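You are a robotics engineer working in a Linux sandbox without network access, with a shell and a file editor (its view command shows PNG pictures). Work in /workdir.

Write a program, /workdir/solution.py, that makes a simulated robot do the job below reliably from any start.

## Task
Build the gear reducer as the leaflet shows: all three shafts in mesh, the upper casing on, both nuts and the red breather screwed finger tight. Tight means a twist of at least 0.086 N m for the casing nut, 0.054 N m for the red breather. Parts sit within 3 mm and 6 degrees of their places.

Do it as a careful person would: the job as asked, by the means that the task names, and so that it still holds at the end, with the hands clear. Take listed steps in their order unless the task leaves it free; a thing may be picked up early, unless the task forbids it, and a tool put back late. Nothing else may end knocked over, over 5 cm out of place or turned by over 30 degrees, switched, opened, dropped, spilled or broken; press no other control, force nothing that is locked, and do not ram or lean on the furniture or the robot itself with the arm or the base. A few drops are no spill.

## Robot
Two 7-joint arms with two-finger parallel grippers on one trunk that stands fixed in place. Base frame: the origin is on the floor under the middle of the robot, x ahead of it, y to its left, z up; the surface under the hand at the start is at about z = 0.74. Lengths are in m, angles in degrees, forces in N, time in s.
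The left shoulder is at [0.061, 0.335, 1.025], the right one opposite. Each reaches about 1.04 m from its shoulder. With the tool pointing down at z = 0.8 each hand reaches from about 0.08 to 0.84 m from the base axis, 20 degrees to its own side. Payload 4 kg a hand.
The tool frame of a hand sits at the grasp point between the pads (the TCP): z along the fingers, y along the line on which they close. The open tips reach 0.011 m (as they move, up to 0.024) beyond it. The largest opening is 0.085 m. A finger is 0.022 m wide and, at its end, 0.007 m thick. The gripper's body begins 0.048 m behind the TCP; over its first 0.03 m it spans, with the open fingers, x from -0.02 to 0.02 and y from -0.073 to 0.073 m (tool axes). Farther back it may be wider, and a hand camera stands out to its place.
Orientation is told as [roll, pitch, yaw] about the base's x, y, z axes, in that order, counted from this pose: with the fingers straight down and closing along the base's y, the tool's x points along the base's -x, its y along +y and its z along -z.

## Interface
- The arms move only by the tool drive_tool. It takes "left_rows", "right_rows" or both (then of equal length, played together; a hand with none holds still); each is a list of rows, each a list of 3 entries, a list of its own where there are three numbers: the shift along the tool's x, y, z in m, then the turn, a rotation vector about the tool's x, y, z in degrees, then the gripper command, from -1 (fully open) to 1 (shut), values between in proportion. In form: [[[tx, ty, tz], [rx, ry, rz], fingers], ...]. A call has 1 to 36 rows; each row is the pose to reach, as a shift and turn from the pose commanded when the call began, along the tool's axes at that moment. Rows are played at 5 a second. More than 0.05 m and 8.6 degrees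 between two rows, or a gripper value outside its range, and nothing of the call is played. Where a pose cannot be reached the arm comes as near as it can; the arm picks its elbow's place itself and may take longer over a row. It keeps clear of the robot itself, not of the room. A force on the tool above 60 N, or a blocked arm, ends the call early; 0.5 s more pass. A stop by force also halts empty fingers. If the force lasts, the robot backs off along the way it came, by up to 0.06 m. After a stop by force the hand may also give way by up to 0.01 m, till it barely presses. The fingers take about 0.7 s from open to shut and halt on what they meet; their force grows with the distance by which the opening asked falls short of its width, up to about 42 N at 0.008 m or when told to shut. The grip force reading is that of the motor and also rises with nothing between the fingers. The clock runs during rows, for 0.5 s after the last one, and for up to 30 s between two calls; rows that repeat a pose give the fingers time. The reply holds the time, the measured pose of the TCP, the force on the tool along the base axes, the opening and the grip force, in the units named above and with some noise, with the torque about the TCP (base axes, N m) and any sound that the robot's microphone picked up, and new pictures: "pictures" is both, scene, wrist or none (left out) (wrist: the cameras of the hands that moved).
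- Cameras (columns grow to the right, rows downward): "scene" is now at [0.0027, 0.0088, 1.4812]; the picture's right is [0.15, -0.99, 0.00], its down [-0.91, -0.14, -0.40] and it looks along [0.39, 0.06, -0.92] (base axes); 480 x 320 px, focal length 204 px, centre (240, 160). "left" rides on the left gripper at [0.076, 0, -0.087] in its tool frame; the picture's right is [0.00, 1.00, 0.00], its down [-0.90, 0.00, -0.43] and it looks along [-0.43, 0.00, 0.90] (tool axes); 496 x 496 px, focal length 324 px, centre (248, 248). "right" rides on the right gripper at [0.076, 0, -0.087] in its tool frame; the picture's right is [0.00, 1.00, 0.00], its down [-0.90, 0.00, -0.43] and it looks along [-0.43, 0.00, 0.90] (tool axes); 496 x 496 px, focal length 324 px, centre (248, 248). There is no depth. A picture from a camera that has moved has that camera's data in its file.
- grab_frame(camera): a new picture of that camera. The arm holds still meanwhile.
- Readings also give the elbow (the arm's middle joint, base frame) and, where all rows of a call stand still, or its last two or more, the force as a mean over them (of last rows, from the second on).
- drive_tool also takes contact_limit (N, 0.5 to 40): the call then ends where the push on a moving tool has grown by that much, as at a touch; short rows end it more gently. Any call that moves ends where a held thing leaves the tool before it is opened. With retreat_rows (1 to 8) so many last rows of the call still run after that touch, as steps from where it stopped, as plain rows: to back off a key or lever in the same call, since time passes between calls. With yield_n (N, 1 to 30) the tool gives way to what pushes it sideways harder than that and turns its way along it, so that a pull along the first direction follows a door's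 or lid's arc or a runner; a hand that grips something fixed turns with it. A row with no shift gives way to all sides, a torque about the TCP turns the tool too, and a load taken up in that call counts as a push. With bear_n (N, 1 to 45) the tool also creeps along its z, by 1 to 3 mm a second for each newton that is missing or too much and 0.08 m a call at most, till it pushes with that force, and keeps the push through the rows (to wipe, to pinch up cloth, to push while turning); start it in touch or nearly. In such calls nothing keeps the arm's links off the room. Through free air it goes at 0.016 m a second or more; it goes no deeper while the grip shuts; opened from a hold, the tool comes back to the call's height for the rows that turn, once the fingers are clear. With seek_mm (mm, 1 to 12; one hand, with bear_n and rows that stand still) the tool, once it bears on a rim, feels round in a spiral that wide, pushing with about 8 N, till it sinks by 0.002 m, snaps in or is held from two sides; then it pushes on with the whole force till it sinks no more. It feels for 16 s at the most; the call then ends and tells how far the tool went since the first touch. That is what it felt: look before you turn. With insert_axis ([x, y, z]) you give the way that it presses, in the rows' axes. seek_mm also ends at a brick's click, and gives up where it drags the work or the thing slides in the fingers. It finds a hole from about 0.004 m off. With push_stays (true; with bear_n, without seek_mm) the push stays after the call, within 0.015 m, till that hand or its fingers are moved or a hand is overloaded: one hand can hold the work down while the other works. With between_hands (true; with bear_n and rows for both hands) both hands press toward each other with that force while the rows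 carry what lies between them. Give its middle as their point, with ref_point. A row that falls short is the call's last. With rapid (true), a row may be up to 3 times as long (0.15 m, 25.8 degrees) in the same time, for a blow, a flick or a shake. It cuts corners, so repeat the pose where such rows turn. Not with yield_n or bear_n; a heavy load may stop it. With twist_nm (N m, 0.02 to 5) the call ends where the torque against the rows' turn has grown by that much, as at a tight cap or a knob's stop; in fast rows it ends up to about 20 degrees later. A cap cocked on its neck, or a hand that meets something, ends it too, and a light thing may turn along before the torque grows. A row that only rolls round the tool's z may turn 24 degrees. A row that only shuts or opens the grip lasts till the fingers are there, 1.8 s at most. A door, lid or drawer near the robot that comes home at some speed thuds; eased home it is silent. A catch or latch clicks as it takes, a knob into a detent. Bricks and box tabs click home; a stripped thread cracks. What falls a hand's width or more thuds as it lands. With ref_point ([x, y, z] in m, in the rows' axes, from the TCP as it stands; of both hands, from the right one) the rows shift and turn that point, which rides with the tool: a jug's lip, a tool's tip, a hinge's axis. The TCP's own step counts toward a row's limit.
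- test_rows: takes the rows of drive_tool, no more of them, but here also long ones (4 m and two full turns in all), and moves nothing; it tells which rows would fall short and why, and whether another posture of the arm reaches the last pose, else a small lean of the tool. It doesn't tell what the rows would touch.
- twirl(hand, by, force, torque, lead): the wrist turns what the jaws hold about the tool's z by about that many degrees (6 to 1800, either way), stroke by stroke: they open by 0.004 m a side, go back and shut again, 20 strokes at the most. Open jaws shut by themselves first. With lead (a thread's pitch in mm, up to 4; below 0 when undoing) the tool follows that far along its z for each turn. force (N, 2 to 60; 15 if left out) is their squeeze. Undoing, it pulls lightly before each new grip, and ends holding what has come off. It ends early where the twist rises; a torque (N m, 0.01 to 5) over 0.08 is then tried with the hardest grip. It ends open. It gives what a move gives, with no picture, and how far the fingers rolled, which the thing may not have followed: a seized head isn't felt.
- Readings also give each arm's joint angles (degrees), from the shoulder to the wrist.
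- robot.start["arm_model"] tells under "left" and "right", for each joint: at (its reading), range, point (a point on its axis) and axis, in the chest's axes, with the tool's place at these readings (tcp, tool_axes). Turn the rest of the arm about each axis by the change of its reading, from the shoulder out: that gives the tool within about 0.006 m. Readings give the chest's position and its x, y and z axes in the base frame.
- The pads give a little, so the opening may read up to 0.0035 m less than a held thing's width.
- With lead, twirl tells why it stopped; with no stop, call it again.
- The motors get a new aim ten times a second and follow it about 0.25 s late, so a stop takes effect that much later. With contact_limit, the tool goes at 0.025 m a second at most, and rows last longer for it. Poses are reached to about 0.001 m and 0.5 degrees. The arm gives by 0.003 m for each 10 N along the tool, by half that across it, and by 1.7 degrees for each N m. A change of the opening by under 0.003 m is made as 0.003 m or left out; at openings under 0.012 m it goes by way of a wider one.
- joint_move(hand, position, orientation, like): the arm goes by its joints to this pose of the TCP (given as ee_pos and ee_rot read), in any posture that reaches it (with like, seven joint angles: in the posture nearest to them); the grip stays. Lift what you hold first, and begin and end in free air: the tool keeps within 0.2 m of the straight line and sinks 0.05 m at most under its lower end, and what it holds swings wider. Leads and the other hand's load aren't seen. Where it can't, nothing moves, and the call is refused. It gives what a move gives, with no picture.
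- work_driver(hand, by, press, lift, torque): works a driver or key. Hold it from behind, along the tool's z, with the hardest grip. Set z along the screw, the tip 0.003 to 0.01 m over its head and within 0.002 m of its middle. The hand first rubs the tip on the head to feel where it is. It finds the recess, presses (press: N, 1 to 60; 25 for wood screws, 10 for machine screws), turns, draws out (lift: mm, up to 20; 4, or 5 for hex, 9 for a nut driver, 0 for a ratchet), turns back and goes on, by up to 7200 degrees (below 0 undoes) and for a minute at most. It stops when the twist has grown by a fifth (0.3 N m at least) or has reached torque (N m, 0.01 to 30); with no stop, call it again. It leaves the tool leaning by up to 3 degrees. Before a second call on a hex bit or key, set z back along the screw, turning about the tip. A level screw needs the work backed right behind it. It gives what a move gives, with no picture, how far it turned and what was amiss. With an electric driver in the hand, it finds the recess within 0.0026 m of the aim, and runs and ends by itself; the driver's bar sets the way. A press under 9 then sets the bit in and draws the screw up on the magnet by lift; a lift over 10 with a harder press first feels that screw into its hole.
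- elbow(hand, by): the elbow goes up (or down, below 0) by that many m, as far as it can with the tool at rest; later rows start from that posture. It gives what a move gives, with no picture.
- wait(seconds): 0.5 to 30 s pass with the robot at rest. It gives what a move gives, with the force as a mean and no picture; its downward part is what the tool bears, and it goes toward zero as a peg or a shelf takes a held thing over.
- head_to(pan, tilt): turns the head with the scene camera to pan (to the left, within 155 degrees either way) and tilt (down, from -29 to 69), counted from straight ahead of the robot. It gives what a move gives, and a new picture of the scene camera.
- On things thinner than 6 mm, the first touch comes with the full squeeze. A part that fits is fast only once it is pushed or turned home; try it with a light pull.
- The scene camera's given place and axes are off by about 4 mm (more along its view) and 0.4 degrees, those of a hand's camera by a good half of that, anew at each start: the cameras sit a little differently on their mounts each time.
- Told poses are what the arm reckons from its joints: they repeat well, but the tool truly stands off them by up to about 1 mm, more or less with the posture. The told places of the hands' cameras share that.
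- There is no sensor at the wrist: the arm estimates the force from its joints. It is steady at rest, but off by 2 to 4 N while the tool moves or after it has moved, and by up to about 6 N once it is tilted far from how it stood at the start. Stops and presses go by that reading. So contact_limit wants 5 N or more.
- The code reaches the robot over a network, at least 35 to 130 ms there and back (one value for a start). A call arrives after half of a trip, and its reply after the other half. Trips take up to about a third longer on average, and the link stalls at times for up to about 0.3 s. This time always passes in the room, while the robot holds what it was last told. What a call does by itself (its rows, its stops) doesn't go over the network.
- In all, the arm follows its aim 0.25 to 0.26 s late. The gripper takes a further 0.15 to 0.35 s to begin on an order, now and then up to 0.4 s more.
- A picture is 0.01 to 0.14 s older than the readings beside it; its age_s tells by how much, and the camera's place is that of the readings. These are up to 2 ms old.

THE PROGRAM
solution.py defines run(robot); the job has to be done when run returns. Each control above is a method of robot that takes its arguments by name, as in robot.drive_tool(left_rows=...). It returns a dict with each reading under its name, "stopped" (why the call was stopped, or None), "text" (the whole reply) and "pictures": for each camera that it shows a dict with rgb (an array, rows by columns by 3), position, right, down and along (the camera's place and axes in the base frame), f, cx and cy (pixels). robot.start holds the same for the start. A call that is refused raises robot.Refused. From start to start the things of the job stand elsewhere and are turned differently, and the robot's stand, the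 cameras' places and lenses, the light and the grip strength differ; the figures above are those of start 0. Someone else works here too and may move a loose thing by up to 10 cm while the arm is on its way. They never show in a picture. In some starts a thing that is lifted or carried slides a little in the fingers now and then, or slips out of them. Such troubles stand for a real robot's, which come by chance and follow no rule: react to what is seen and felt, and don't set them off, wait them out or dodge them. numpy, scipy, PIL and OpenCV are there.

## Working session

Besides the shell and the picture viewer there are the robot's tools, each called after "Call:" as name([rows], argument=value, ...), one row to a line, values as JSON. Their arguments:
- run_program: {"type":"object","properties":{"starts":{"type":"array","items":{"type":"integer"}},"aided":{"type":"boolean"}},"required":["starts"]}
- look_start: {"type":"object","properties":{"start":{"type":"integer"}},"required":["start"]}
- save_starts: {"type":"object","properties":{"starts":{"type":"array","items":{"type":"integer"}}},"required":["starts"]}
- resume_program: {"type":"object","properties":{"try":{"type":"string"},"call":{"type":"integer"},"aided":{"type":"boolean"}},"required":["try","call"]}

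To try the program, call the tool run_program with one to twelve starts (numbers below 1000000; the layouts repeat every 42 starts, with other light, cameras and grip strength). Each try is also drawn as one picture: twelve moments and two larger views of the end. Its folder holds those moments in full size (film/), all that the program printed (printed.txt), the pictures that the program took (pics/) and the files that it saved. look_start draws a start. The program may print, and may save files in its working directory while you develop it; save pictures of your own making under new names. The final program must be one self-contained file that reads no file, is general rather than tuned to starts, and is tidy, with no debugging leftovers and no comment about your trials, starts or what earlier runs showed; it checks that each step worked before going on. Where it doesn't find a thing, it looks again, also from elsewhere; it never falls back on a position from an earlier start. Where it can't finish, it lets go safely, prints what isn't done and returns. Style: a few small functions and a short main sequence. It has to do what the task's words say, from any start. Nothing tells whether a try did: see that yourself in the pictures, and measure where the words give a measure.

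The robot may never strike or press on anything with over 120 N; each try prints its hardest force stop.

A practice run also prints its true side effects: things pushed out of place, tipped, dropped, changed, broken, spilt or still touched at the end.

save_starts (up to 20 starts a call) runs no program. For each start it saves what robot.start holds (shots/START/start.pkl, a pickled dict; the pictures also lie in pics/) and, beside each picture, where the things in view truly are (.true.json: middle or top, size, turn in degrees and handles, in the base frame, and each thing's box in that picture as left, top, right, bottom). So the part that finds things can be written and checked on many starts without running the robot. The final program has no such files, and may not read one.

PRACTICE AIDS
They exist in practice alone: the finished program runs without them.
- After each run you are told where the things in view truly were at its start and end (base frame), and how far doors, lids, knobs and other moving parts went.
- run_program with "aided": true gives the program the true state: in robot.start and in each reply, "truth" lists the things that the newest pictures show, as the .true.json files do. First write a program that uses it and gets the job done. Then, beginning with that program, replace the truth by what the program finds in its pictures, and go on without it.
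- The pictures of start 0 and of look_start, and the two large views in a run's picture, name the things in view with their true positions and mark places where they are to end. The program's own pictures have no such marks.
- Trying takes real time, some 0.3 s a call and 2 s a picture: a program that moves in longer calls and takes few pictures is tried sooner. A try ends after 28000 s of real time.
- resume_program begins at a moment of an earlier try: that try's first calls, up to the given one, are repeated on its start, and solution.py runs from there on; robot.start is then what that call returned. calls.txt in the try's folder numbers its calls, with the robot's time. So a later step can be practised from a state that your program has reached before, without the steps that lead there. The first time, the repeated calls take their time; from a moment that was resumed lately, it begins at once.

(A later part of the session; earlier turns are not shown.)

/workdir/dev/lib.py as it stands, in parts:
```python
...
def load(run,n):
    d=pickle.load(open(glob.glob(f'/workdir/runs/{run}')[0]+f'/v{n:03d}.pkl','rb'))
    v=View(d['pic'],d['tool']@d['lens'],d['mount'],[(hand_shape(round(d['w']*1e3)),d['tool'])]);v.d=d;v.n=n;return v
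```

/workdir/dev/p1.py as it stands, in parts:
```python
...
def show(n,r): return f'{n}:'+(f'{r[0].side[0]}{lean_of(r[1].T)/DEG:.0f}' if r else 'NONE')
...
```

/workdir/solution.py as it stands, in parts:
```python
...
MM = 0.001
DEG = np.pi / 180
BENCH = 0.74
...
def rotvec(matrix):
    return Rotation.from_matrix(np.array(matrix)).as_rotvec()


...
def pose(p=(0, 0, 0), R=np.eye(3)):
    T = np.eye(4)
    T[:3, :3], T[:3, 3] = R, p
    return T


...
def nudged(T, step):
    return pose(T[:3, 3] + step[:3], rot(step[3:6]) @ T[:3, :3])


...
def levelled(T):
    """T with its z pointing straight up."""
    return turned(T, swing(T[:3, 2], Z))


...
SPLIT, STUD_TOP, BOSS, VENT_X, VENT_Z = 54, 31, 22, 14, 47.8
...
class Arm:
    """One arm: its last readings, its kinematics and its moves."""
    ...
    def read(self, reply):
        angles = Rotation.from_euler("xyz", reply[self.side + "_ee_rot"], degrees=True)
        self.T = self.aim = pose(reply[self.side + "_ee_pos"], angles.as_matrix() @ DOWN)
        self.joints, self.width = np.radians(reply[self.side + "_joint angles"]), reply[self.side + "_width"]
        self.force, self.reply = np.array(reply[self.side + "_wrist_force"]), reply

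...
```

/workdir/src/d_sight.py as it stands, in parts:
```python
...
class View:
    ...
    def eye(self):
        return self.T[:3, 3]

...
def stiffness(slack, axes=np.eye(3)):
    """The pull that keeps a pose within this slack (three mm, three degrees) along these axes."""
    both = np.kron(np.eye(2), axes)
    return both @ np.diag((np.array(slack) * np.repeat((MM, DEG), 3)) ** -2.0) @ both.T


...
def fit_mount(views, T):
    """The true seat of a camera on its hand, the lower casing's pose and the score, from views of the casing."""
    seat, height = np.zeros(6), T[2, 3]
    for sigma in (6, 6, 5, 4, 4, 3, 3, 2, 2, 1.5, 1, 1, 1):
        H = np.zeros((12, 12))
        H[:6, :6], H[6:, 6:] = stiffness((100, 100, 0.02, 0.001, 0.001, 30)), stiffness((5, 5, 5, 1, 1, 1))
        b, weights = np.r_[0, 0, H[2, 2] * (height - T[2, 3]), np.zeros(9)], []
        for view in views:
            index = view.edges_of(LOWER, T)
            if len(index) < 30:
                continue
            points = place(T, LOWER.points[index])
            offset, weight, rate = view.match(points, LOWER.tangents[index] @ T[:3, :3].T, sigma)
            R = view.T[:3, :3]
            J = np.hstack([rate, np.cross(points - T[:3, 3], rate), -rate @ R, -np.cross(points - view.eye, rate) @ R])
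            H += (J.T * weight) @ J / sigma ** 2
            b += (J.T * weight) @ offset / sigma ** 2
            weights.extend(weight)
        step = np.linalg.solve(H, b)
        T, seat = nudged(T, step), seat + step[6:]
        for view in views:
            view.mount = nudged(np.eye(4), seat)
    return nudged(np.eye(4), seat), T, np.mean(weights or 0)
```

```bash
cd /workdir && cat src/h_steps.py
```

```text
# ---------------------------------------------------------------- knowing the bench

class Job:
    """The robot and what is known of the bench."""

    def __init__(self, robot):
        self.robot, self.arms = robot, [Arm(robot, side) for side in ("left", "right")]
        self.leaflet, self.lower = Part("leaflet", LEAFLET), Part("lower casing", LOWER)
        self.rest, self.block = Part("shaft rest", REST), Part("plug block", BLOCK)
        self.upper = Part("upper casing", UPPER)
        self.output = Part("output shaft", OUTPUT, 15 * DEG, ((65, 0), (90, 0), (100, 3), (149, 0), (180, 0)))
        self.counter = Part("countershaft", COUNTER, 30 * DEG, ((90, 0), (57, 0), (149, 0), (180, 0), (0, 0)))
        self.pinion = Part("pinion shaft", PINION, 30 * DEG, ((78, 0), (90, 0), (90, 25)))
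        self.breather = Part("red breather", BREATHER, 60 * DEG, ((86, 0), (47, 0), (180, 0), (0, 4.5)))
        self.nuts = [Part("casing nut", NUT, 60 * DEG, ((0, 0), (90, 0))) for _ in STUDS]
        self.loose = [self.upper, self.rest, self.block, self.output, self.pinion, self.counter, self.breather, *self.nuts]
        self.spots, self.surveys = [], 0

    def obstacles(self, but=None):
        parts = [self.leaflet, self.lower, *self.loose]
        return [(part.shape, part.T) for part in parts if part is not but and part.T is not None]


def survey(job):
    """Each hand's views of its half of the bench, from other places each time."""
    shift, yaw, distance = ((0, 90, 0.34), (0.04, 45, 0.3), (-0.04, 135, 0.32))[job.surveys % 3]
    job.surveys += 1
    spots = [(x, y) for k, y in enumerate((0.08, 0.29, 0.5)) for x in (0.32, 0.5, 0.68)[::(-1) ** k]]
    return {arm: [view for x, y in spots for view in
                  look(job, arm, np.array([x + shift, (y - shift) * arm.sign, BENCH]), distance, yaw * arm.sign, 25)]
            for arm in job.arms}


def calibrate(job, arm, views):
    """Finds how the camera truly sits on the hand, by looking at the lower casing from several sides."""
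    middle = job.lower.T[:3, 3] - Z * 0.012
    close = [view for yaw in (0, 90, 180) for pitch in (15, -15)
             for view in look(job, arm, middle, 0.22, yaw * arm.sign, pitch)]
    mount, T, score = fit_mount(views + close, job.lower.T)
    if score < SEEN:
        raise Failed("the lower casing was not made out")
    arm.mount, job.lower.T = mount, T


def take_stock(job, views):
    """Finds the loose things anew, save those that are still seen on the casing."""
    for part in job.loose:
        if part.T is not None and not part.fitted:
            near = clearest(views, part.shape, part.T, job.obstacles(part))
            on_casing = near and np.all(abs(place(inv(job.lower.T), part.T[:3, 3])) < (0.12, 0.02, 0.07))
            T, scores = lock_on(part, part.T, near, others=job.obstacles(part)) if on_casing else (None, [0])
            part.T = T if np.mean(scores) > SEEN else None
    for part in job.loose:
        if part.T is None:
            part.T = find(part, views, job.obstacles())
    job.spots = bare_spots(views)


def look_around(job):
    """Surveys the bench, a second time if something is missing."""
    views = []
    for _ in range(2):
        views += sum(survey(job).values(), [])
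        take_stock(job, views)
        if all(part.T is not None for part in job.loose):
            break


def get_bearings(job):
    """Finds the leaflet's stand and the lower casing, calibrates the hands' cameras and finds the loose things."""
    for arm in job.arms:
        park(job, arm)
    for pan, tilt in ((0, 50), (10, 40), (-10, 60)):
        picture = job.robot.head_to(pan=pan, tilt=tilt)["pictures"]["scene"]
        scene = View(picture, camera_pose(picture))
        job.leaflet.T = find_leaflet(scene)
        if job.leaflet.T is not None:
            break
    views = survey(job)
    both = sum(views.values(), [])
    job.lower.T = find(job.lower, both, job.obstacles(job.lower))
    if job.lower.T is None:
        raise Failed("the lower casing was not found")
    for arm in job.arms[::-1]:
        calibrate(job, arm, views[arm])
    if job.leaflet.T is not None:
        job.leaflet.T = refine(LEAFLET, job.leaflet.T, both, (20, 20, 0.1, 0.05, 0.05, 5), (12, 10, 8, 6, 4, 3, 2))[0]
    take_stock(job, both)
    if any(part.T is None for part in job.loose):
        look_around(job)


def settle(job, part, views, slack, sigmas):
    """Takes the part's pose from close views, each of which has to show it."""
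    others = job.obstacles(part)
    T, scores = lock_on(part, part.T, views, slack, sigmas=sigmas, others=others)
    if part.shape in (NUT, BREATHER, BLOCK) and abs(T[2, 2]) > 0.97:
        T, scores = refine(part.shape, levelled(T), views, LEVEL, others=others)
    if not views or scores.min() < 0.8 * SEEN or scores.mean() < SEEN:
        raise Failed(f"the {part.name} is not where it was")
    part.T = shifted(T, Z * max(BENCH - place(T, part.shape.points)[:, 2].min(), 0))


def inspect(job, part, arm=None):
    """Two close looks at a part."""
    if part.T is None:
        raise Failed(f"the {part.name} was not found")
    arm = arm or max(job.arms, key=lambda arm: arm.sign * part.T[1, 3])
    views = [view for pitch in (35, 5) for view in look(job, arm, part.T[:3, 3], 0.2, 90 * arm.sign, pitch)]
    settle(job, part, views, FREE, (7, 5, 4, 3, 2, 1.5, 1, 1))


# ---------------------------------------------------------------- taking and placing

def reach_for(job, arm, part, grip):
    """Brings the open fingers round the part, with a last look on the way; gives the grip as it then is."""
    take_turn(job, arm)
    travel(job, arm, backed(grip.T, HOVER))
    T, scores = refine(part.shape, part.T, [arm.picture()], (2, 2, 0.3, 0.3, 0.3, 2), (5, 3, 2, 1.5, 1),
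                       job.obstacles(part))
    if scores[0] < 0.8 * SEEN:
        raise Failed(f"the {part.name} is not where it was")
    grip, part.T = Grip(T @ inv(part.T) @ grip.T, grip.width), T
    arm.fingers(grip.width + PLAY)
    arm.go(backed(grip.T, 0.02))
    if arm.feel(grip.T) > 2.5 * MM:
        raise Failed(f"the fingers met something on the way to the {part.name}")
    return grip


def pick(job, arm, part, grip):
    """Takes the part and lifts it a little."""
    grip = reach_for(job, arm, part, grip)
    arm.fingers(0)
    if abs(arm.width - grip.width + MM) > 4 * MM:
        raise Failed(f"the fingers missed the {part.name}")
    arm.load = Load(part, inv(arm.T) @ part.T, grip)
    arm.go(shifted(arm.T, Z * 0.02), step=0.01)
    check_load(arm, arm.picture())


def check_load(arm, view):
    """Sees where the part now sits in the hand."""
    load, R = arm.load, arm.T[:3, :3]
    T, scores = refine(load.part.shape, arm.T @ load.held, [view], (3, 0.5, 3, 2, 10, 2), (7, 5, 4, 3, 2, 1.5, 1, 1), axes=R)
    if scores[0] < SEEN:
        raise Failed(f"the {load.part.name} has shifted in the fingers")
    load.held = inv(arm.T) @ T


def release(arm):
    """Opens the fingers a little and draws them back."""
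    if arm.load:
        arm.load.part.T, arm.load = arm.T @ arm.load.held, None
    arm.fingers(min(arm.width + PLAY, OPEN))
    arm.go(backed(arm.T, HOVER), step=0.015)


def set_down(job, arm, target):
    travel(job, arm, shifted(target, Z * 0.025))
    arm.feel(shifted(target, -Z * 4 * MM), 7, 2 * MM)
    release(arm)


def relay(job, part, any_grips, grips, goals):
    """Lays the part down where, and turned so that, one of the grips can take it to its goal."""
    rest, obstacles = lying(part.shape, *part.rests[0]), job.obstacles(part)
    edges = np.vstack([place(T, shape.points[::5])[:, :2] for shape, T in obstacles])
    room = np.array([norm(edges - spot[:2], axis=1).min() - part.shape.radius for spot in job.spots])
    cost = [abs(spot[0] - 0.47) + 0.3 * norm(spot - part.T[:3, 3]) - 2 * min(wide, 0.08)
            for spot, wide in zip(job.spots, room)]
    for spot in [job.spots[k] for k in np.argsort(cost) if room[k] > 0.015][:24:3]:
        ends = [shifted(turned(rest, Z * yaw * DEG), spot * (1, 1, 0)) for yaw in range(0, 360, 30)]
        plans = [(best_plan(job, part, T, grips(T), goals), T) for T in ends]
        ends = [T for plan, T in plans if plan and all(best_plan(job, part, U, grips(U), goals) for U in (turned(T, Z * 0.15), turned(T, -Z * 0.15)))]
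        plan = best_plan(job, part, part.T, any_grips(part.T), lambda held: [
            target for T in ends for target in (most_upright(T, held) if part.rests[0][0] else spun(T, held, [0]))])
        if plan:
            arm, grip, target = plan
            end = target @ inv(grip.T) @ part.T
            pick(job, arm, part, grip)
            return set_down(job, arm, end @ inv(arm.load.held))
    raise Failed(f"no way was found to take the {part.name}")


def fetch(job, part, grips, goals, any_grips):
    """Picks the part up for one of its goals, after laying it better if need be; gives the arm and its target."""
    for _ in range(3):
        inspect(job, part)
        plan = best_plan(job, part, part.T, grips(part.T), goals)
        if plan:
            pick(job, plan[0], part, plan[1])
            return plan[0], plan[2]
        relay(job, part, any_grips, grips, goals)
    raise Failed(f"the {part.name} could not be laid so that it can be taken")


def aim(job, arm, base):
    """From above the goal: sees where the part sits in the hand, and gives the pose of its base as this arm sees it."""
    view, part = arm.picture(), arm.load.part
    check_load(arm, view)
    others = [(shape, T) for shape, T in job.obstacles(part) if shape is not base.shape]
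    T, scores = refine(base.shape, base.T, [view], (2, 2, 0.1, 0.01, 0.01, 1), (3, 2, 1.5, 1, 1),
                       others + [(part.shape, arm.T @ arm.load.held)])
    if scores[0] < SEEN:
        raise Failed(f"the {base.name} is not where it was")
    return T


def lower_onto(job, arm, base, target, target_of, clear, slack):
    """Lowers the load to target_of(base's pose, pose in the hand), aiming anew whenever it stops short."""
    travel(job, arm, shifted(target, Z * (clear + 0.012)))
    for attempt in range(4):
        target = target_of(aim(job, arm, base), arm.load.held, attempt)
        arm.go(shifted(target, Z * clear), step=0.004)
        arm.feel(shifted(target, -Z * 2 * MM), 10, 2.5 * MM)
        note('short', (arm.T[2, 3] - target[2, 3]) / MM)
        if arm.T[2, 3] - target[2, 3] < slack:
            return
        arm.go(shifted(target, Z * (clear + 0.012)), step=0.006)
    raise Failed(f"the {arm.load.part.name} would not go down into its place")


def sits_at(part, goal, distance=2 * MM, angle=3 * DEG):
    """Whether the part was last seen at the goal; a round one may be turned about its axis."""
    if part.T is None:
        return False
    apart, turn = gap(part.T, goal)
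    return apart < distance and (norm(swing(part.T[:3, 2], goal[:3, 2])) if part.period else turn) < angle


# ---------------------------------------------------------------- shafts and upper casing

def bearing_grips(T):
    return pinches(T[:3, 3], T[:3, 2], 0.056, -5.5 * MM, LEANS) if abs(T[2, 2]) < 0.9 else []


def seat_shaft(job, part, x, facing):
    def seat(casing):
        return casing @ pose((x * MM, 0, 0), rot(X * facing * DEG))

    def any_grips(T):
        return bearing_grips(T) + side_grips(T, 9 * MM, 0.034 if part is job.pinion else 0.064, 5 * MM, LEANS)

    def target_of(casing, held, attempt):
        return most_upright(seat(casing), held)[0] @ held @ pose(R=rot(Z * (0, 7, -7, 3)[attempt] * DEG)) @ inv(held)

    if not sits_at(part, seat(job.lower.T)):
        arm, target = fetch(job, part, bearing_grips, lambda held: most_upright(seat(job.lower.T), held), any_grips)
        lower_onto(job, arm, job.lower, target, target_of, 0.034, 2 * MM)
        release(arm)
        inspect(job, part, arm)
    if not sits_at(part, seat(job.lower.T)):
        raise Failed(f"the {part.name} is not in its seat")
    part.fitted = True


def hood_grips(T):
    return [grip for lean in (0, 10, -10, 20, -20)
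            for grip in pinches(place(T, Z * 0.02), T[:3, 1], 0.048, -0.011 * np.sin(abs(lean) * DEG), [lean])]


def close_casing(job):
    part = job.upper

    def target_of(casing, held, attempt):
        return casing @ pose((0, (0, 0, 0.7, -0.7)[attempt] * MM, 0)) @ inv(held)

    if not sits_at(part, job.lower.T):
        arm, target = fetch(job, part, hood_grips, lambda held: spun(job.lower.T, held, [0]), hood_grips)
        lower_onto(job, arm, job.lower, target, target_of, 0.036, 2 * MM)
        release(arm)
        inspect(job, part, arm)
    if not sits_at(part, job.lower.T):
        raise Failed("the upper casing is not down on the lower one")
    part.fitted = True


# ---------------------------------------------------------------- nuts and breather

def nut_grips(T, leans=(0,)):
    return side_grips(T, 0, 0.017, 2.5 * MM, leans)


def head_grips(T):
    return side_grips(T, 0, 0.02, -2.5 * MM, [0]) if T[2, 2] > 0.95 else []


def cap_grips(T, leans=(45, -45, 37, -37, 53, -53)):
    return side_grips(shifted(T, -Z * 0.5 * MM), 10.5 * MM, 0.02, 0, leans)


def start_thread(job, arm, target, seat):
    """Sets the load on its thread, and turns it under a light push until it holds against a light pull."""
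    part, start = arm.load.part, seat[:3, 3]
    target = shifted(target, Z * 0.02)
    travel(job, arm, turned(target, Z * arm.sign * (arm.solve([target])[0][0, 6] + arm.sign * 75 * DEG), start))
    for _ in range(4):
        centre = place(aim(job, arm, job.upper) @ inv(job.upper.T), start)
        upright = pose(arm.T[:3, 3], downward(lean_and_yaw(arm.T[:3, :3])[1]))
        target = shifted(upright, centre - (upright @ arm.load.held)[:3, 3])
        arm.go(shifted(target, Z * 4 * MM), step=0.004)
        arm.feel(shifted(target, -Z * 4 * MM), 7, 1.5 * MM)
        note('touch', (arm.T[2, 3] - target[2, 3]) / MM)
        arm.drive([turned(arm.aim, -Z * turn * DEG, centre) for turn in range(0, 151, 10)], bear_n=5)
        down = arm.T
        note('turned', (arm.T[2, 3] - target[2, 3]) / MM)
        left = arm.feel(shifted(down, Z * 6 * MM), 6, MM)
        note('pull', left / MM)
        if left > 2.5 * MM:
            arm.drive([down] * 2)
            part.T, arm.load = arm.T @ arm.load.held, None
            return
        arm.go(shifted(arm.T, Z * 0.014), shifted(target, Z * 0.02))
    raise Failed(f"the thread of the {part.name} would not catch")


def tighten(job, arm, part, torque):
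    """Turns what is between the fingers until it twice in a row takes the torque."""
    axis, held = arm.T[:2, 3], 0
    for _ in range(9):
        height = arm.T[2, 3]
        arm.read(job.robot.twirl(hand=arm.side, by=60 if held else 720, lead=1.5, torque=torque, force=20))
        arm.opening, part.T = arm.width, shifted(part.T, Z * (arm.T[2, 3] - height))
        held = held + 1 if "torque" in (arm.reply["stopped"] or "") else 0
        if held == 2:
            return
        arm.go(pose((*axis, arm.T[2, 3]), downward(lean_and_yaw(arm.T[:3, :3])[1])))
    raise Failed(f"the {part.name} does not get tight")


def screw_on(job, part, grips, any_grips, place_mm, travel_mm, torque):
    """Screws the part down to its place on the upper casing, from travel_mm above that."""
    seat = job.upper.T @ pose(np.array(place_mm) * MM)
    start = shifted(seat, Z * travel_mm * MM)
    if part.T is not None and norm((part.T - seat)[:2, 3]) < 3 * MM and sits_at(part, seat, 0.012, 10 * DEG):
        inspect(job, part)
        plan = best_plan(job, part, part.T, grips(part.T), lambda held: spun(part.T, held, [0]))
        if not plan:
            raise Failed(f"the {part.name} is out of reach")
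        arm = plan[0]
        reach_for(job, arm, part, plan[1])
    else:
        arm, target = fetch(job, part, grips, lambda held: spun(start, held, range(0, 360, 30)), any_grips)
        start_thread(job, arm, target, start)
    tighten(job, arm, part, torque)
    release(arm)
    inspect(job, part, arm)
    note('seated', _p(inv(seat) @ part.T))
    if not sits_at(part, seat, 2.5 * MM, 6 * DEG):
        raise Failed(f"the {part.name} is not down on its seat")
    part.fitted = True


def screw_nut(job, part, x):
    screw_on(job, part, lambda T: nut_grips(T) if abs(T[2, 2]) > 0.95 else [], lambda T: nut_grips(T, LEANS),
             (x, 0, BOSS + 5), 9, 0.25)


def stand_breather(job):
    """Stands the breather in the plug block, so that it can be taken from above."""
    part = job.breather
    inspect(job, job.block)

    def target_of(block, held, attempt):
        return levelled(pose(block[:3, 3], (arm.T @ held)[:3, :3])) @ inv(held)

    arm, target = fetch(job, part, cap_grips, lambda held: spun(job.block.T, held, range(0, 360, 15)),
                        lambda T: cap_grips(T, LEANS))
    lower_onto(job, arm, job.block, target, target_of, 0.011, 2.5 * MM)
    release(arm)


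def screw_breather(job):
    if job.breather.T is None or job.breather.T[2, 2] < 0.95:
        stand_breather(job)
    screw_on(job, job.breather, head_grips, head_grips, (VENT_X, 0, VENT_Z), 7, 0.18)


# ---------------------------------------------------------------- the sequence

def let_go(job):
    """Puts back what a hand still holds, and takes both hands out of the way."""
    for arm in sorted(job.arms, key=lambda arm: arm.T[2, 3]):
        arm.read(job.robot.wait(seconds=0.5))
        if arm.load and arm.width < arm.load.grip.width - 8 * MM:
            arm.load = None
        try:
            if arm.load:
                set_down(job, arm, arm.load.grip.T)
        finally:
            if arm.T[2, 3] < 0.88 and arm.width < OPEN - 5 * MM:
                release(arm)
        arm.load = None
        park(job, arm)


def attempt(job, step, *args):
    """Does a step; after a mishap lets go, looks at the bench anew and tries again. Says whether it worked."""
    for again in range(6):
        try:
            if again:
                let_go(job)
                if step is not get_bearings:
                    look_around(job)
            step(job, *args)
            return True
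        except (Failed, job.robot.Refused) as why:
            print(why)
            note('MISHAP', why)
    return False


def run(robot):
    job = Job(robot)
    steps = [("finding the parts", get_bearings),
             ("output shaft", seat_shaft, job.output, SEATS[0], 90),
             ("countershaft", seat_shaft, job.counter, SEATS[1], -90),
             ("pinion shaft", seat_shaft, job.pinion, SEATS[2], -90),
             ("upper casing", close_casing),
             ("first nut", screw_nut, job.nuts[0], STUDS[0]),
             ("second nut", screw_nut, job.nuts[1], STUDS[1]),
             ("red breather", screw_breather)]
    while steps and attempt(job, *steps[0][1:]):
        steps.pop(0)
    try:
        let_go(job)
    except (Failed, robot.Refused) as why:
        print(why)
    print("Not done: " + ", ".join(step[0] for step in steps) if steps else "The gear reducer is built.")
```

```bash
cd /workdir && cat dev/hooks.py dev/lib.py dev/build.py dev/vm.py dev/det.py
```

```text
import pickle, time, os
LOG = {'n': 0, 'q': []}
def _f(v, k=1e3, d=1): return np.round(np.asarray(v) * k, d).tolist()
_pic = Arm.picture
def _picture(self):
    v = _pic(self); LOG['n'] += 1; v.n = LOG['n']
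    pickle.dump(dict(pic={k: x for k, x in self.reply['pictures'][self.side].items()}, tool=self.T, lens=self.lens, mount=self.mount, w=self.width, side=self.side, truth=self.reply.get('truth')), open(f"v{v.n:03d}.pkl", 'wb'))
    return v
Arm.picture = _picture
_read = Arm.read
def _rd(self, reply):
    _read(self, reply); LOG['q'].append((self.side, self.T, self.joints))
    if reply.get('truth'): LOG.setdefault('truth', {}).update({t['name']: t for t in reply['truth']})
    extra = reply['text'].split('clock')[0].strip() + ' '.join(reply['text'].split('head pan, tilt')[-1].split('\n')[1:])[:600].strip()
    with open('log.txt', 'a') as f:
        print(f"{reply['clock']:.1f} {self.side[0]} p{_f(self.T[:3,3])} r{reply[self.side+'_ee_rot']} F{self.force.tolist()} M{reply[self.side+'_wrist_torque']} w{self.width*1e3:.1f} g{reply[self.side+'_grip_force']} q{_f(self.joints,1/DEG,0)} {(reply['stopped'] or '')[:110]} {reply.get('fingers rolled', '')} {' '.join(l for l in reply['text'].split(chr(10)) if 'sound' in l or 'heard' in l or 'short' in l)}", file=f)
Arm.read = _rd
def note(*a):
    with open('log.txt', 'a') as f: print('#', *a, file=f)
def _trace(name, show):
    fn = globals()[name]
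    def w(*a, **k):
        t = time.process_time()
        try: r = fn(*a, **k)
        except Failed as e:
            note(name, 'FAILED', e); raise
        note(name, show(r, *a, **k), f'[{time.process_time()-t:.1f}s]'); return r
    globals()[name] = w
def _p(T): return f"{_f(T[:3,3])} z{_f(T[:3,2],1,3)} x{_f(T[:3,0],1,3)}"
_trace('lock_on', lambda r, part, T, views, *a, **k: f"{part.name} v{[v.n for v in views]} {_p(r[0])} moved {_f(r[0][:3,3]-T[:3,3])} s{_f(r[1],1,2)}")
_trace('in_hand', lambda r, job, arm, part, held, view: f"{part.name} v{view.n} {_p(r)} moved {_f(r[:3,3]-held[:3,3])} {_f(rotvec(r[:3,:3]@held[:3,:3].T),1/DEG)}")
_trace('aim', lambda r, job, arm, part, held, base: f"base moved {_f(r[1][:3,3]-base.T[:3,3],d=2)} {_f(rotvec(r[1][:3,:3]@base.T[:3,:3].T),1/DEG,2)}")
_trace('fit_mount', lambda r, *a: f"{_f(r[0][:3,3],d=2)} {_f(rotvec(r[0][:3,:3]),1/DEG,2)} {_p(r[1])} s{r[2]:.2f}")
_trace('best_plan', lambda r, job, part, *a, **k: f"{part.name} " + (f"{r[0].side} grip {_p(r[1].T)} to {_p(r[2])}" if r else 'none'))
import glob,pickle,json,time
for _f in sorted(glob.glob('/workdir/src/*.py')): exec(compile(open(_f).read(),_f,'exec'))
def draw(v,items,sc=3,pad=12,size=None,gamma=1):
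    U=[]
    for sh,T in items:
        i=v.edges_of(sh,T,[it for it in items if it[1] is not T]);U.append(v.pixels(place(T,sh.points[i])))
    U=np.vstack(U) if U else np.zeros((0,2))
    if len(U) and pad is not None: lo=np.maximum(U.min(0)-pad,0).astype(int);hi=np.minimum(U.max(0)+pad,v.size).astype(int)
    else: lo=np.zeros(2,int);hi=v.size
    if size: sc=size/max(hi-lo)
    im=cv2.resize(v.rgb[lo[1]:hi[1],lo[0]:hi[0],::-1],None,fx=sc,fy=sc,interpolation=cv2.INTER_CUBIC)
    if gamma!=1: im=(255*(im/255.)**gamma).astype(np.uint8)
    for u in ((U-lo+0.5)*sc-0.5): cv2.circle(im,tuple((u*8).astype(int)),6,(255,0,255),-1,cv2.LINE_AA,3)
    return im
def tile(ims,cols,out='dev/m.png'):
    h=max(i.shape[0] for i in ims);w=max(i.shape[1] for i in ims)
    ims=[cv2.copyMakeBorder(i,0,h-i.shape[0],0,w-i.shape[1],0) for i in ims]
    while len(ims)%cols: ims.append(ims[0]*0)
    cv2.imwrite(out,np.vstack([np.hstack(ims[i:i+cols]) for i in range(0,len(ims),cols)]))
class Fake:
    def __init__(s,n): s.start=pickle.load(open(f'/workdir/shots/{n}/start.pkl','rb'))
def load(run,n):
    d=pickle.load(open(glob.glob(f'/workdir/runs/{run}')[0]+f'/v{n:03d}.pkl','rb'))
    v=View(d['pic'],d['tool']@d['lens'],d['mount'],[(hand_shape(round(d['w']*1e3)),d['tool'])]);v.d=d;v.n=n;return v
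import sys,glob
parts=sorted(glob.glob('/workdir/src/*.py'))+sys.argv[1:]
open('/workdir/solution.py','w').write('\n'.join(open(f).read().rstrip('\n')+'\n' for f in parts))
import sys,glob,pickle,cv2,numpy as np
run=glob.glob('/workdir/runs/'+sys.argv[1]+'*')[0];cols=int(sys.argv[2]);sc=float(sys.argv[3]);crop=None;ims=[]
for a in sys.argv[4:]:
    if a.startswith('c'): crop=list(map(int,a[1:].split(',')));continue
    lo,hi=(a.split('-')*2)[:2] if '-' not in a else a.split('-')
    for n in range(int(lo),int(hi)+1):
        try: im=pickle.load(open(f'{run}/v{n:03d}.pkl','rb'))['pic']['rgb'][:,:,::-1].copy()
        except FileNotFoundError: continue
        if crop: im=im[crop[1]:crop[3],crop[0]:crop[2]]
        im=cv2.resize(im,None,fx=sc,fy=sc,interpolation=cv2.INTER_CUBIC if sc>1 else cv2.INTER_AREA)
        cv2.putText(im,str(n),(3,16),0,0.6,(0,255,255),2);ims.append(im)
h=max(i.shape[0] for i in ims);w=max(i.shape[1] for i in ims)
ims=[cv2.copyMakeBorder(i,0,h-i.shape[0],0,w-i.shape[1],0) for i in ims]
while len(ims)%cols: ims.append(ims[0]*0)
cv2.imwrite('/workdir/dev/m.png',np.vstack([np.hstack(ims[i:i+cols]) for i in range(0,len(ims),cols)]))
import sys
exec(open('/workdir/dev/lib.py').read())
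def survey_of(s,cal=True):
    run=glob.glob(f'/workdir/runs/01[234]_start{s}')[0]
    V=[load(run.split('/')[-1],int(f[-7:-4])) for f in sorted(glob.glob(run+'/v*.pkl'))]
    st=pickle.load(open(run+'/state_cal.pkl','rb')); truth={}
    for v in V:
        if cal: v.mount=(pickle.load(open(f'/workdir/dev/mount{s}.pkl','rb')) if int(s)!=28 else st[2])[v.d['side']=='right']
        for t in v.d['truth'] or []: truth[(t['name'],tuple(t['centre']))]=t
    return [v for v in V if abs(v.eye[2]-1.08)<0.008 and v.T[2,2]<-0.99],list(truth.values()),st,V
```

```bash
cd /workdir && cat dev/aided.py; ls runs; ls runs/011*; head -5 runs/011*/calls.txt | cut -c1-200; ls shots | tr '\n' ' '
```

```text
def seed(job, part, t):
    """pose hypotheses from the truth, settled with a look"""
    c, yaw, tilt = np.array(t['centre']), t['yaw'] * DEG, t['tilt'] * DEG
    R = rot(Z * yaw)
    if part.shape is REST: return [pose(c - Z * 0.018, R)]
    if part.shape is BLOCK: return [pose(c + Z * 0.006, R)]
    if part.shape is NUT: return [pose(c, R)]
    if part.shape is UPPER: return [pose(c - Z * 0.024, R @ rot(Z * k)) for k in (0, np.pi)]
    if part.shape is BREATHER:
        return [pose(c - a * 0.006, frame(np.cross(Z, a), a)) for a in [rot(Z * k * 30 * DEG) @ X for k in range(12)]]
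    off = {'output shaft': 0.015, 'pinion shaft': 0.014, 'countershaft': 0}[part.name]
    A = [s * R @ rot(X * k * tilt) @ Y for s in BOTH for k in ((1,) if tilt < 0.05 else BOTH)]
    return [pose(c + a * off, frame(unit(np.cross(Z, a)), a)) for a in A]

def truth_find(job, part, t, arm=None):
    H = seed(job, part, t); part.T = H[0]
    if part.shape in (REST, BLOCK): return
    c = np.array(t['centre'])
    for arm in sorted(job.arms, key=lambda a: -a.sign * c[1]):
        S = [arm.facing(c, downward(arm.sign * y * DEG), 0.25) for y in (90, 45, 135, 0, 180)]
        m = arm.solve(S)[1]
        if m.max() > 0: break
    take_turn(job, arm); travel(job, arm, S[int(m.argmax())]); v = arm.picture()
    new = [u for u in arm.reply['truth'] if u['name'] == part.name]
    if new: H = seed(job, part, min(new, key=lambda u: norm(u['centre'] - c)))
    r = max((refine(part.shape, T, [v], (3, 3, 1, 5, 5, 10), (5, 3, 2, 1.5, 1)) for T in H), key=lambda r: r[1][0])
    part.T = lock_on(part, r[0], [v], (3, 3, 1, 5, 5, 10))[0]

def truths(robot, job):
    T = list(robot.start['truth']); out = {}
    for part in job.parts[1:]:
        t = next((t for t in T if t['name'] == part.name), None)
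        if t is None: print('no truth', part.name); continue
        T.remove(t); out[part] = t; part.T = seed(job, part, t)[0]
    job.lower.T = pose(job.block.T[:3, 3] * (1, 1, 0) + (0.035, 0.322, 0.794), rot(-Z * 90 * DEG))
    return out

def save(job, tag):
    pickle.dump(([p.T for p in job.parts], [p.fitted for p in job.parts], [a.mount for a in job.arms], job.robot.start), open(f'state_{tag}.pkl', 'wb')); note('SAVED', tag)
    pickle.dump(LOG['q'], open('q.pkl', 'wb'))

def restore(robot, path):
    Ts, fitted, mounts, start = pickle.load(open(path, 'rb'))
    now = robot.start; robot.start = start
    job = Job(robot); tr = truths(robot, job)
    for p, T, f in zip(job.parts, Ts, fitted): p.T, p.fitted = T, f
    for a, m in zip(job.arms, mounts):
        a.mount = m; a.read(robot.wait(seconds=0.5)); a.opening = OPEN if a.width > 0.08 else a.width
    return job, tr
002_start1
004_start0
005_start0
006_start0
007_start20
007_start3
007_start7
008_start0
009_start0
010_start0
011_start0
012_start0
012_start1
012_start2
012_start3
012_start4
012_start5
012_start6
012_start7
012_start8
012_start9
013_start10
013_start11
013_start12
013_start13
013_start14
013_start15
013_start16
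013_start17
013_start18
013_start19
014_start20
014_start21
014_start22
014_start23
014_start24
014_start25
014_start26
014_start27
014_start28
014_start29
calls.txt
film
film.png
log.txt
pics
printed.txt
q.pkl
solution.py
state_nut2.pkl
state_stand.pkl
state_vent.pkl
v001.pkl
v002.pkl
v003.pkl
v004.pkl
v005.pkl
v006.pkl
v007.pkl
v008.pkl
v009.pkl
v010.pkl
v011.pkl
v012.pkl
v013.pkl
v014.pkl
v015.pkl
v016.pkl
v017.pkl
v018.pkl
v019.pkl
v020.pkl
v021.pkl
v022.pkl
v023.pkl
v024.pkl
v025.pkl
v026.pkl
v027.pkl
v028.pkl
v029.pkl
v030.pkl
v031.pkl
v032.pkl
v033.pkl
v034.pkl
v035.pkl
v036.pkl
1 4.2 s drive_tool
2 7.3 s drive_tool
3 8.1 s drive_tool
4 10.1 s drive_tool
5 10.9 s drive_tool
0 1 10 11 12 13 14 15 16 17 18 19 2 20 21 22 23 24 25 26 27 28 29 3 4 5 6 7 8 9 
```

```bash
cd /workdir && python3 - <<'E'
import re
p='src/d_sight.py'; s=open(p).read()
s=s.replace('''    seat, height = np.zeros(6), T[2, 3]
    for sigma in (6, 6, 5, 4, 4, 3, 3, 2, 2, 1.5, 1, 1, 1):
        H = np.zeros((12, 12))
        H[:6, :6], H[6:, 6:] = stiffness((100, 100, 0.02, 0.001, 0.001, 30)), stiffness((5, 5, 5, 1, 1, 1))
        b, weights = np.r_[0, 0, H[2, 2] * (height - T[2, 3]), np.zeros(9)], []
        for view in views:
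            index''','''    seat, T = np.zeros(6), levelled(pose((*T[:2, 3], BENCH + SPLIT * MM), T[:3, :3]))
    for sigma in (6, 6, 5, 4, 4, 3, 3, 2, 2, 1.5, 1, 1, 1):
        H, b, weights = np.zeros((12, 12)), np.zeros(12), []
        H[:6, :6], H[6:, 6:] = stiffness((100, 100, 0.001, 0.001, 0.001, 30)), stiffness((5, 5, 5, 1, 1, 1))
        for view in views:
            view.mount = nudged(np.eye(4), seat)
            index''')
s=s.replace('''        T, seat = nudged(T, step), seat + step[6:]
        for view in views:
            view.mount = nudged(np.eye(4), seat)
''','''        T, seat = nudged(T, step), seat + step[6:]
''')
open(p,'w').write(s)
E
cat > dev/hooks.py <<'E'

import pickle, time, os
LOG = {'n': 0, 'calls': 0, 'step': 0, 'skip': 0}
def _f(v, k=1e3, d=1): return np.round(np.asarray(v) * k, d).tolist()
def note(*a):
    with open('log.txt', 'a') as f: print('#', *a, file=f)
def _p(T): return 'None' if T is None else f"{_f(T[:3,3])} z{_f(T[:3,2],1,3)} x{_f(T[:3,0],1,3)}"
class _Proxy:
    def __init__(s, r): s.r = r; s.start = r.start; s.Refused = r.Refused
    def __getattr__(s, name):
        fn = getattr(s.r, name)
        def w(**k):
            LOG['calls'] += 1; LOG['last'] = name + ' ' + ' '.join(f'{a}={len(b) if a.endswith("rows") else b}' for a, b in k.items() if a not in ('like', 'position', 'orientation')).replace('left_rows=', '').replace('right_rows=', '')
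            r = fn(**k)
            if name == 'head_to':
                pickle.dump(dict(pic=r['pictures']['scene'], truth=r.get('truth')), open(f"s{LOG['calls']:03d}.pkl", 'wb'))
            return r
        return w
_pic = Arm.picture
def _picture(self):
    v = _pic(self); LOG['n'] += 1; v.n = LOG['n']
    pickle.dump(dict(pic={k: x for k, x in self.reply['pictures'][self.side].items()}, tool=self.T, lens=self.lens, mount=self.mount, w=self.width, side=self.side, truth=self.reply.get('truth'),
                     parts=[p.T for p in _parts(LOG['job'])], load=self.load and (self.load.part.name, self.load.held)), open(f"v{v.n:03d}.pkl", 'wb'))
    note('view', v.n)
    return v
Arm.picture = _picture
_read = Arm.read
def _rd(self, reply):
    _read(self, reply)
    with open('log.txt', 'a') as f:
        print(f"{LOG['calls']} {reply['clock']:.1f} {self.side[0]} {LOG.get('last','').replace('drive_tool','D')} p{_f(self.T[:3,3])} r{reply[self.side+'_ee_rot']} F{self.force.tolist()} M{reply[self.side+'_wrist_torque']} w{self.width*1e3:.1f} g{reply[self.side+'_grip_force']} q{_f(self.joints,1/DEG,0)} {('STOP ' + reply['stopped'][:130]) if reply.get('stopped') else ''} {reply.get('fingers rolled', '')} {' '.join(l for l in reply['text'].split(chr(10)) if 'sound' in l or 'heard' in l or 'short' in l)}".replace(', ', ' '), file=f)
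Arm.read = _rd
def _trace(name, show):
    fn = globals()[name]
    def w(*a, **k):
        t = time.process_time()
        try: r = fn(*a, **k)
        except Failed as e:
            note(name, 'FAILED', e); raise
        note(name, show(r, *a, **k), f'[{time.process_time()-t:.1f}s]'); return r
    globals()[name] = w
def _parts(job): return [job.leaflet, job.lower, *job.loose]
def _name(shape): return next((k for k, v in globals().items() if v is shape and k.isupper()), '?')
_refine = refine
def refine(shape, T, views, *a, **k):
    r = _refine(shape, T, views, *a, **k)
    import sys
    by = sys._getframe(1).f_code.co_name
    if by not in ('find', 'lock_on', '<listcomp>'):
        note(by, _name(shape), f"v{[getattr(v,'n',0) for v in views][:6]} {_p(r[0])} moved {_f(r[0][:3,3]-T[:3,3])} {_f(rotvec(r[0][:3,:3]@T[:3,:3].T),1/DEG)} s{_f(r[1][:6],1,2)}")
    return r
_lock = lock_on
def lock_on(part, T, views, *a, **k):
    r = _lock(part, T, views, *a, **k)
    import sys
    by = sys._getframe(1).f_code.co_name
    if by not in ('find', '<listcomp>'):
        note(by, part.name, f"v{[getattr(v,'n',0) for v in views]} {_p(r[0])} moved {_f(r[0][:3,3]-T[:3,3])} s{_f(r[1],1,2)}")
    return r
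_trace('find', lambda r, part, *a: f"{part.name} {_p(r)}")
_trace('find_leaflet', lambda r, *a: _p(r))
_trace('relay', lambda r, job, part, *a: part.name)
_trace('fit_mount', lambda r, *a: f"{_f(r[0][:3,3],d=2)} {_f(rotvec(r[0][:3,:3]),1/DEG,2)} {_p(r[1])} s{r[2]:.2f}")
_best = best_plan
def best_plan(job, part, *a, **k):
    r = _best(job, part, *a, **k)
    import sys
    if sys._getframe(1).f_code.co_name in ('fetch', 'screw_on') or (r and a[0] is part.T):
        note('plan', f"{part.name} " + (f"{r[0].side} grip {_p(r[1].T)} to {_p(r[2])}" if r else 'none'))
    return r
_Job = Job
def Job(robot):
    if not globals().get('RESUME'):
        job = LOG['job'] = _Job(robot); LOG['start'] = robot.start
        return job
    st = pickle.load(open(RESUME, 'rb'))
    robot.start = LOG['start'] = st['start']
    job = LOG['job'] = _Job(robot); LOG['skip'] = st['step']; LOG['calls'] = st['calls']; LOG['n'] = st['n']
    for p, (T, f) in zip(_parts(job), st['parts']): p.T, p.fitted = T, f
    job.spots, job.surveys = st['spots'], st['surveys']
    now = robot.wait(seconds=0.5)
    for a, (m, o) in zip(job.arms, st['arms']):
        a.mount, a.opening = m, o; a.read(now)
    return job
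_attempt = attempt
def attempt(job, step, *args):
    LOG['step'] += 1
    if LOG['step'] <= LOG['skip']: return True
    if LOG['step'] > globals().get('STOP', 99): return False
    note('STEP', LOG['step'], step.__name__, [getattr(a, 'name', a) for a in args])
    t = time.process_time(); r = _attempt(job, step, *args)
    note('DONE' if r else 'GIVEN UP', LOG['step'], 'call', LOG['calls'], f'cpu {time.process_time()-t:.0f}')
    pickle.dump(dict(start=LOG['start'], step=LOG['step'], calls=LOG['calls'], n=LOG['n'], parts=[(p.T, p.fitted) for p in _parts(job)], spots=job.spots, surveys=job.surveys,
                     arms=[(a.mount, a.opening) for a in job.arms]), open(f"state{LOG['step']}.pkl", 'wb'))
    return r
_run = run
def run(robot): _run(_Proxy(robot))
E
python3 dev/build.py dev/hooks.py && python3 -c "
exec(open('solution.py').read())
print('ok')"
```

```text
ok
```

Call:
run_program(starts=[0], aided=true)

```text
start 0: the program ran to its end; ended at 1327 s after 413 calls; force stops 0; side effects: none; picture: runs/015_start0/film.png
truly, at the start (base frame, m): output shaft middle [0.351, -0.072, 0.762], turned 177.0 degrees; countershaft middle [0.598, 0.087, 0.772], turned -88.0 degrees; pinion shaft middle [0.477, 0.337, 0.782], turned -74.0 degrees; upper casing middle [0.476, -0.258, 0.764], turned -11.0 degrees; casing nut middle [0.507, -0.432, 0.745], turned 153.0 degrees; casing nut middle [0.344, -0.405, 0.745], turned -161.0 degrees; red breather middle [0.562, -0.348, 0.75], turned -137.0 degrees; plug block middle [0.445, -0.38, 0.746], turned -90.0 degrees; shaft rest middle [0.512, 0.265, 0.758], turned -74.0 degrees; leaflet middle [0.796, 0.038, 0.873], turned -101.0 degrees
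truly, at the end (base frame, m): upper casing middle [0.48, -0.058, 0.818], turned -90.0 degrees; plug block middle [0.445, -0.38, 0.746], turned -90.0 degrees
the lower casing was not found
the fingers missed the casing nut
The gear reducer is built.
```

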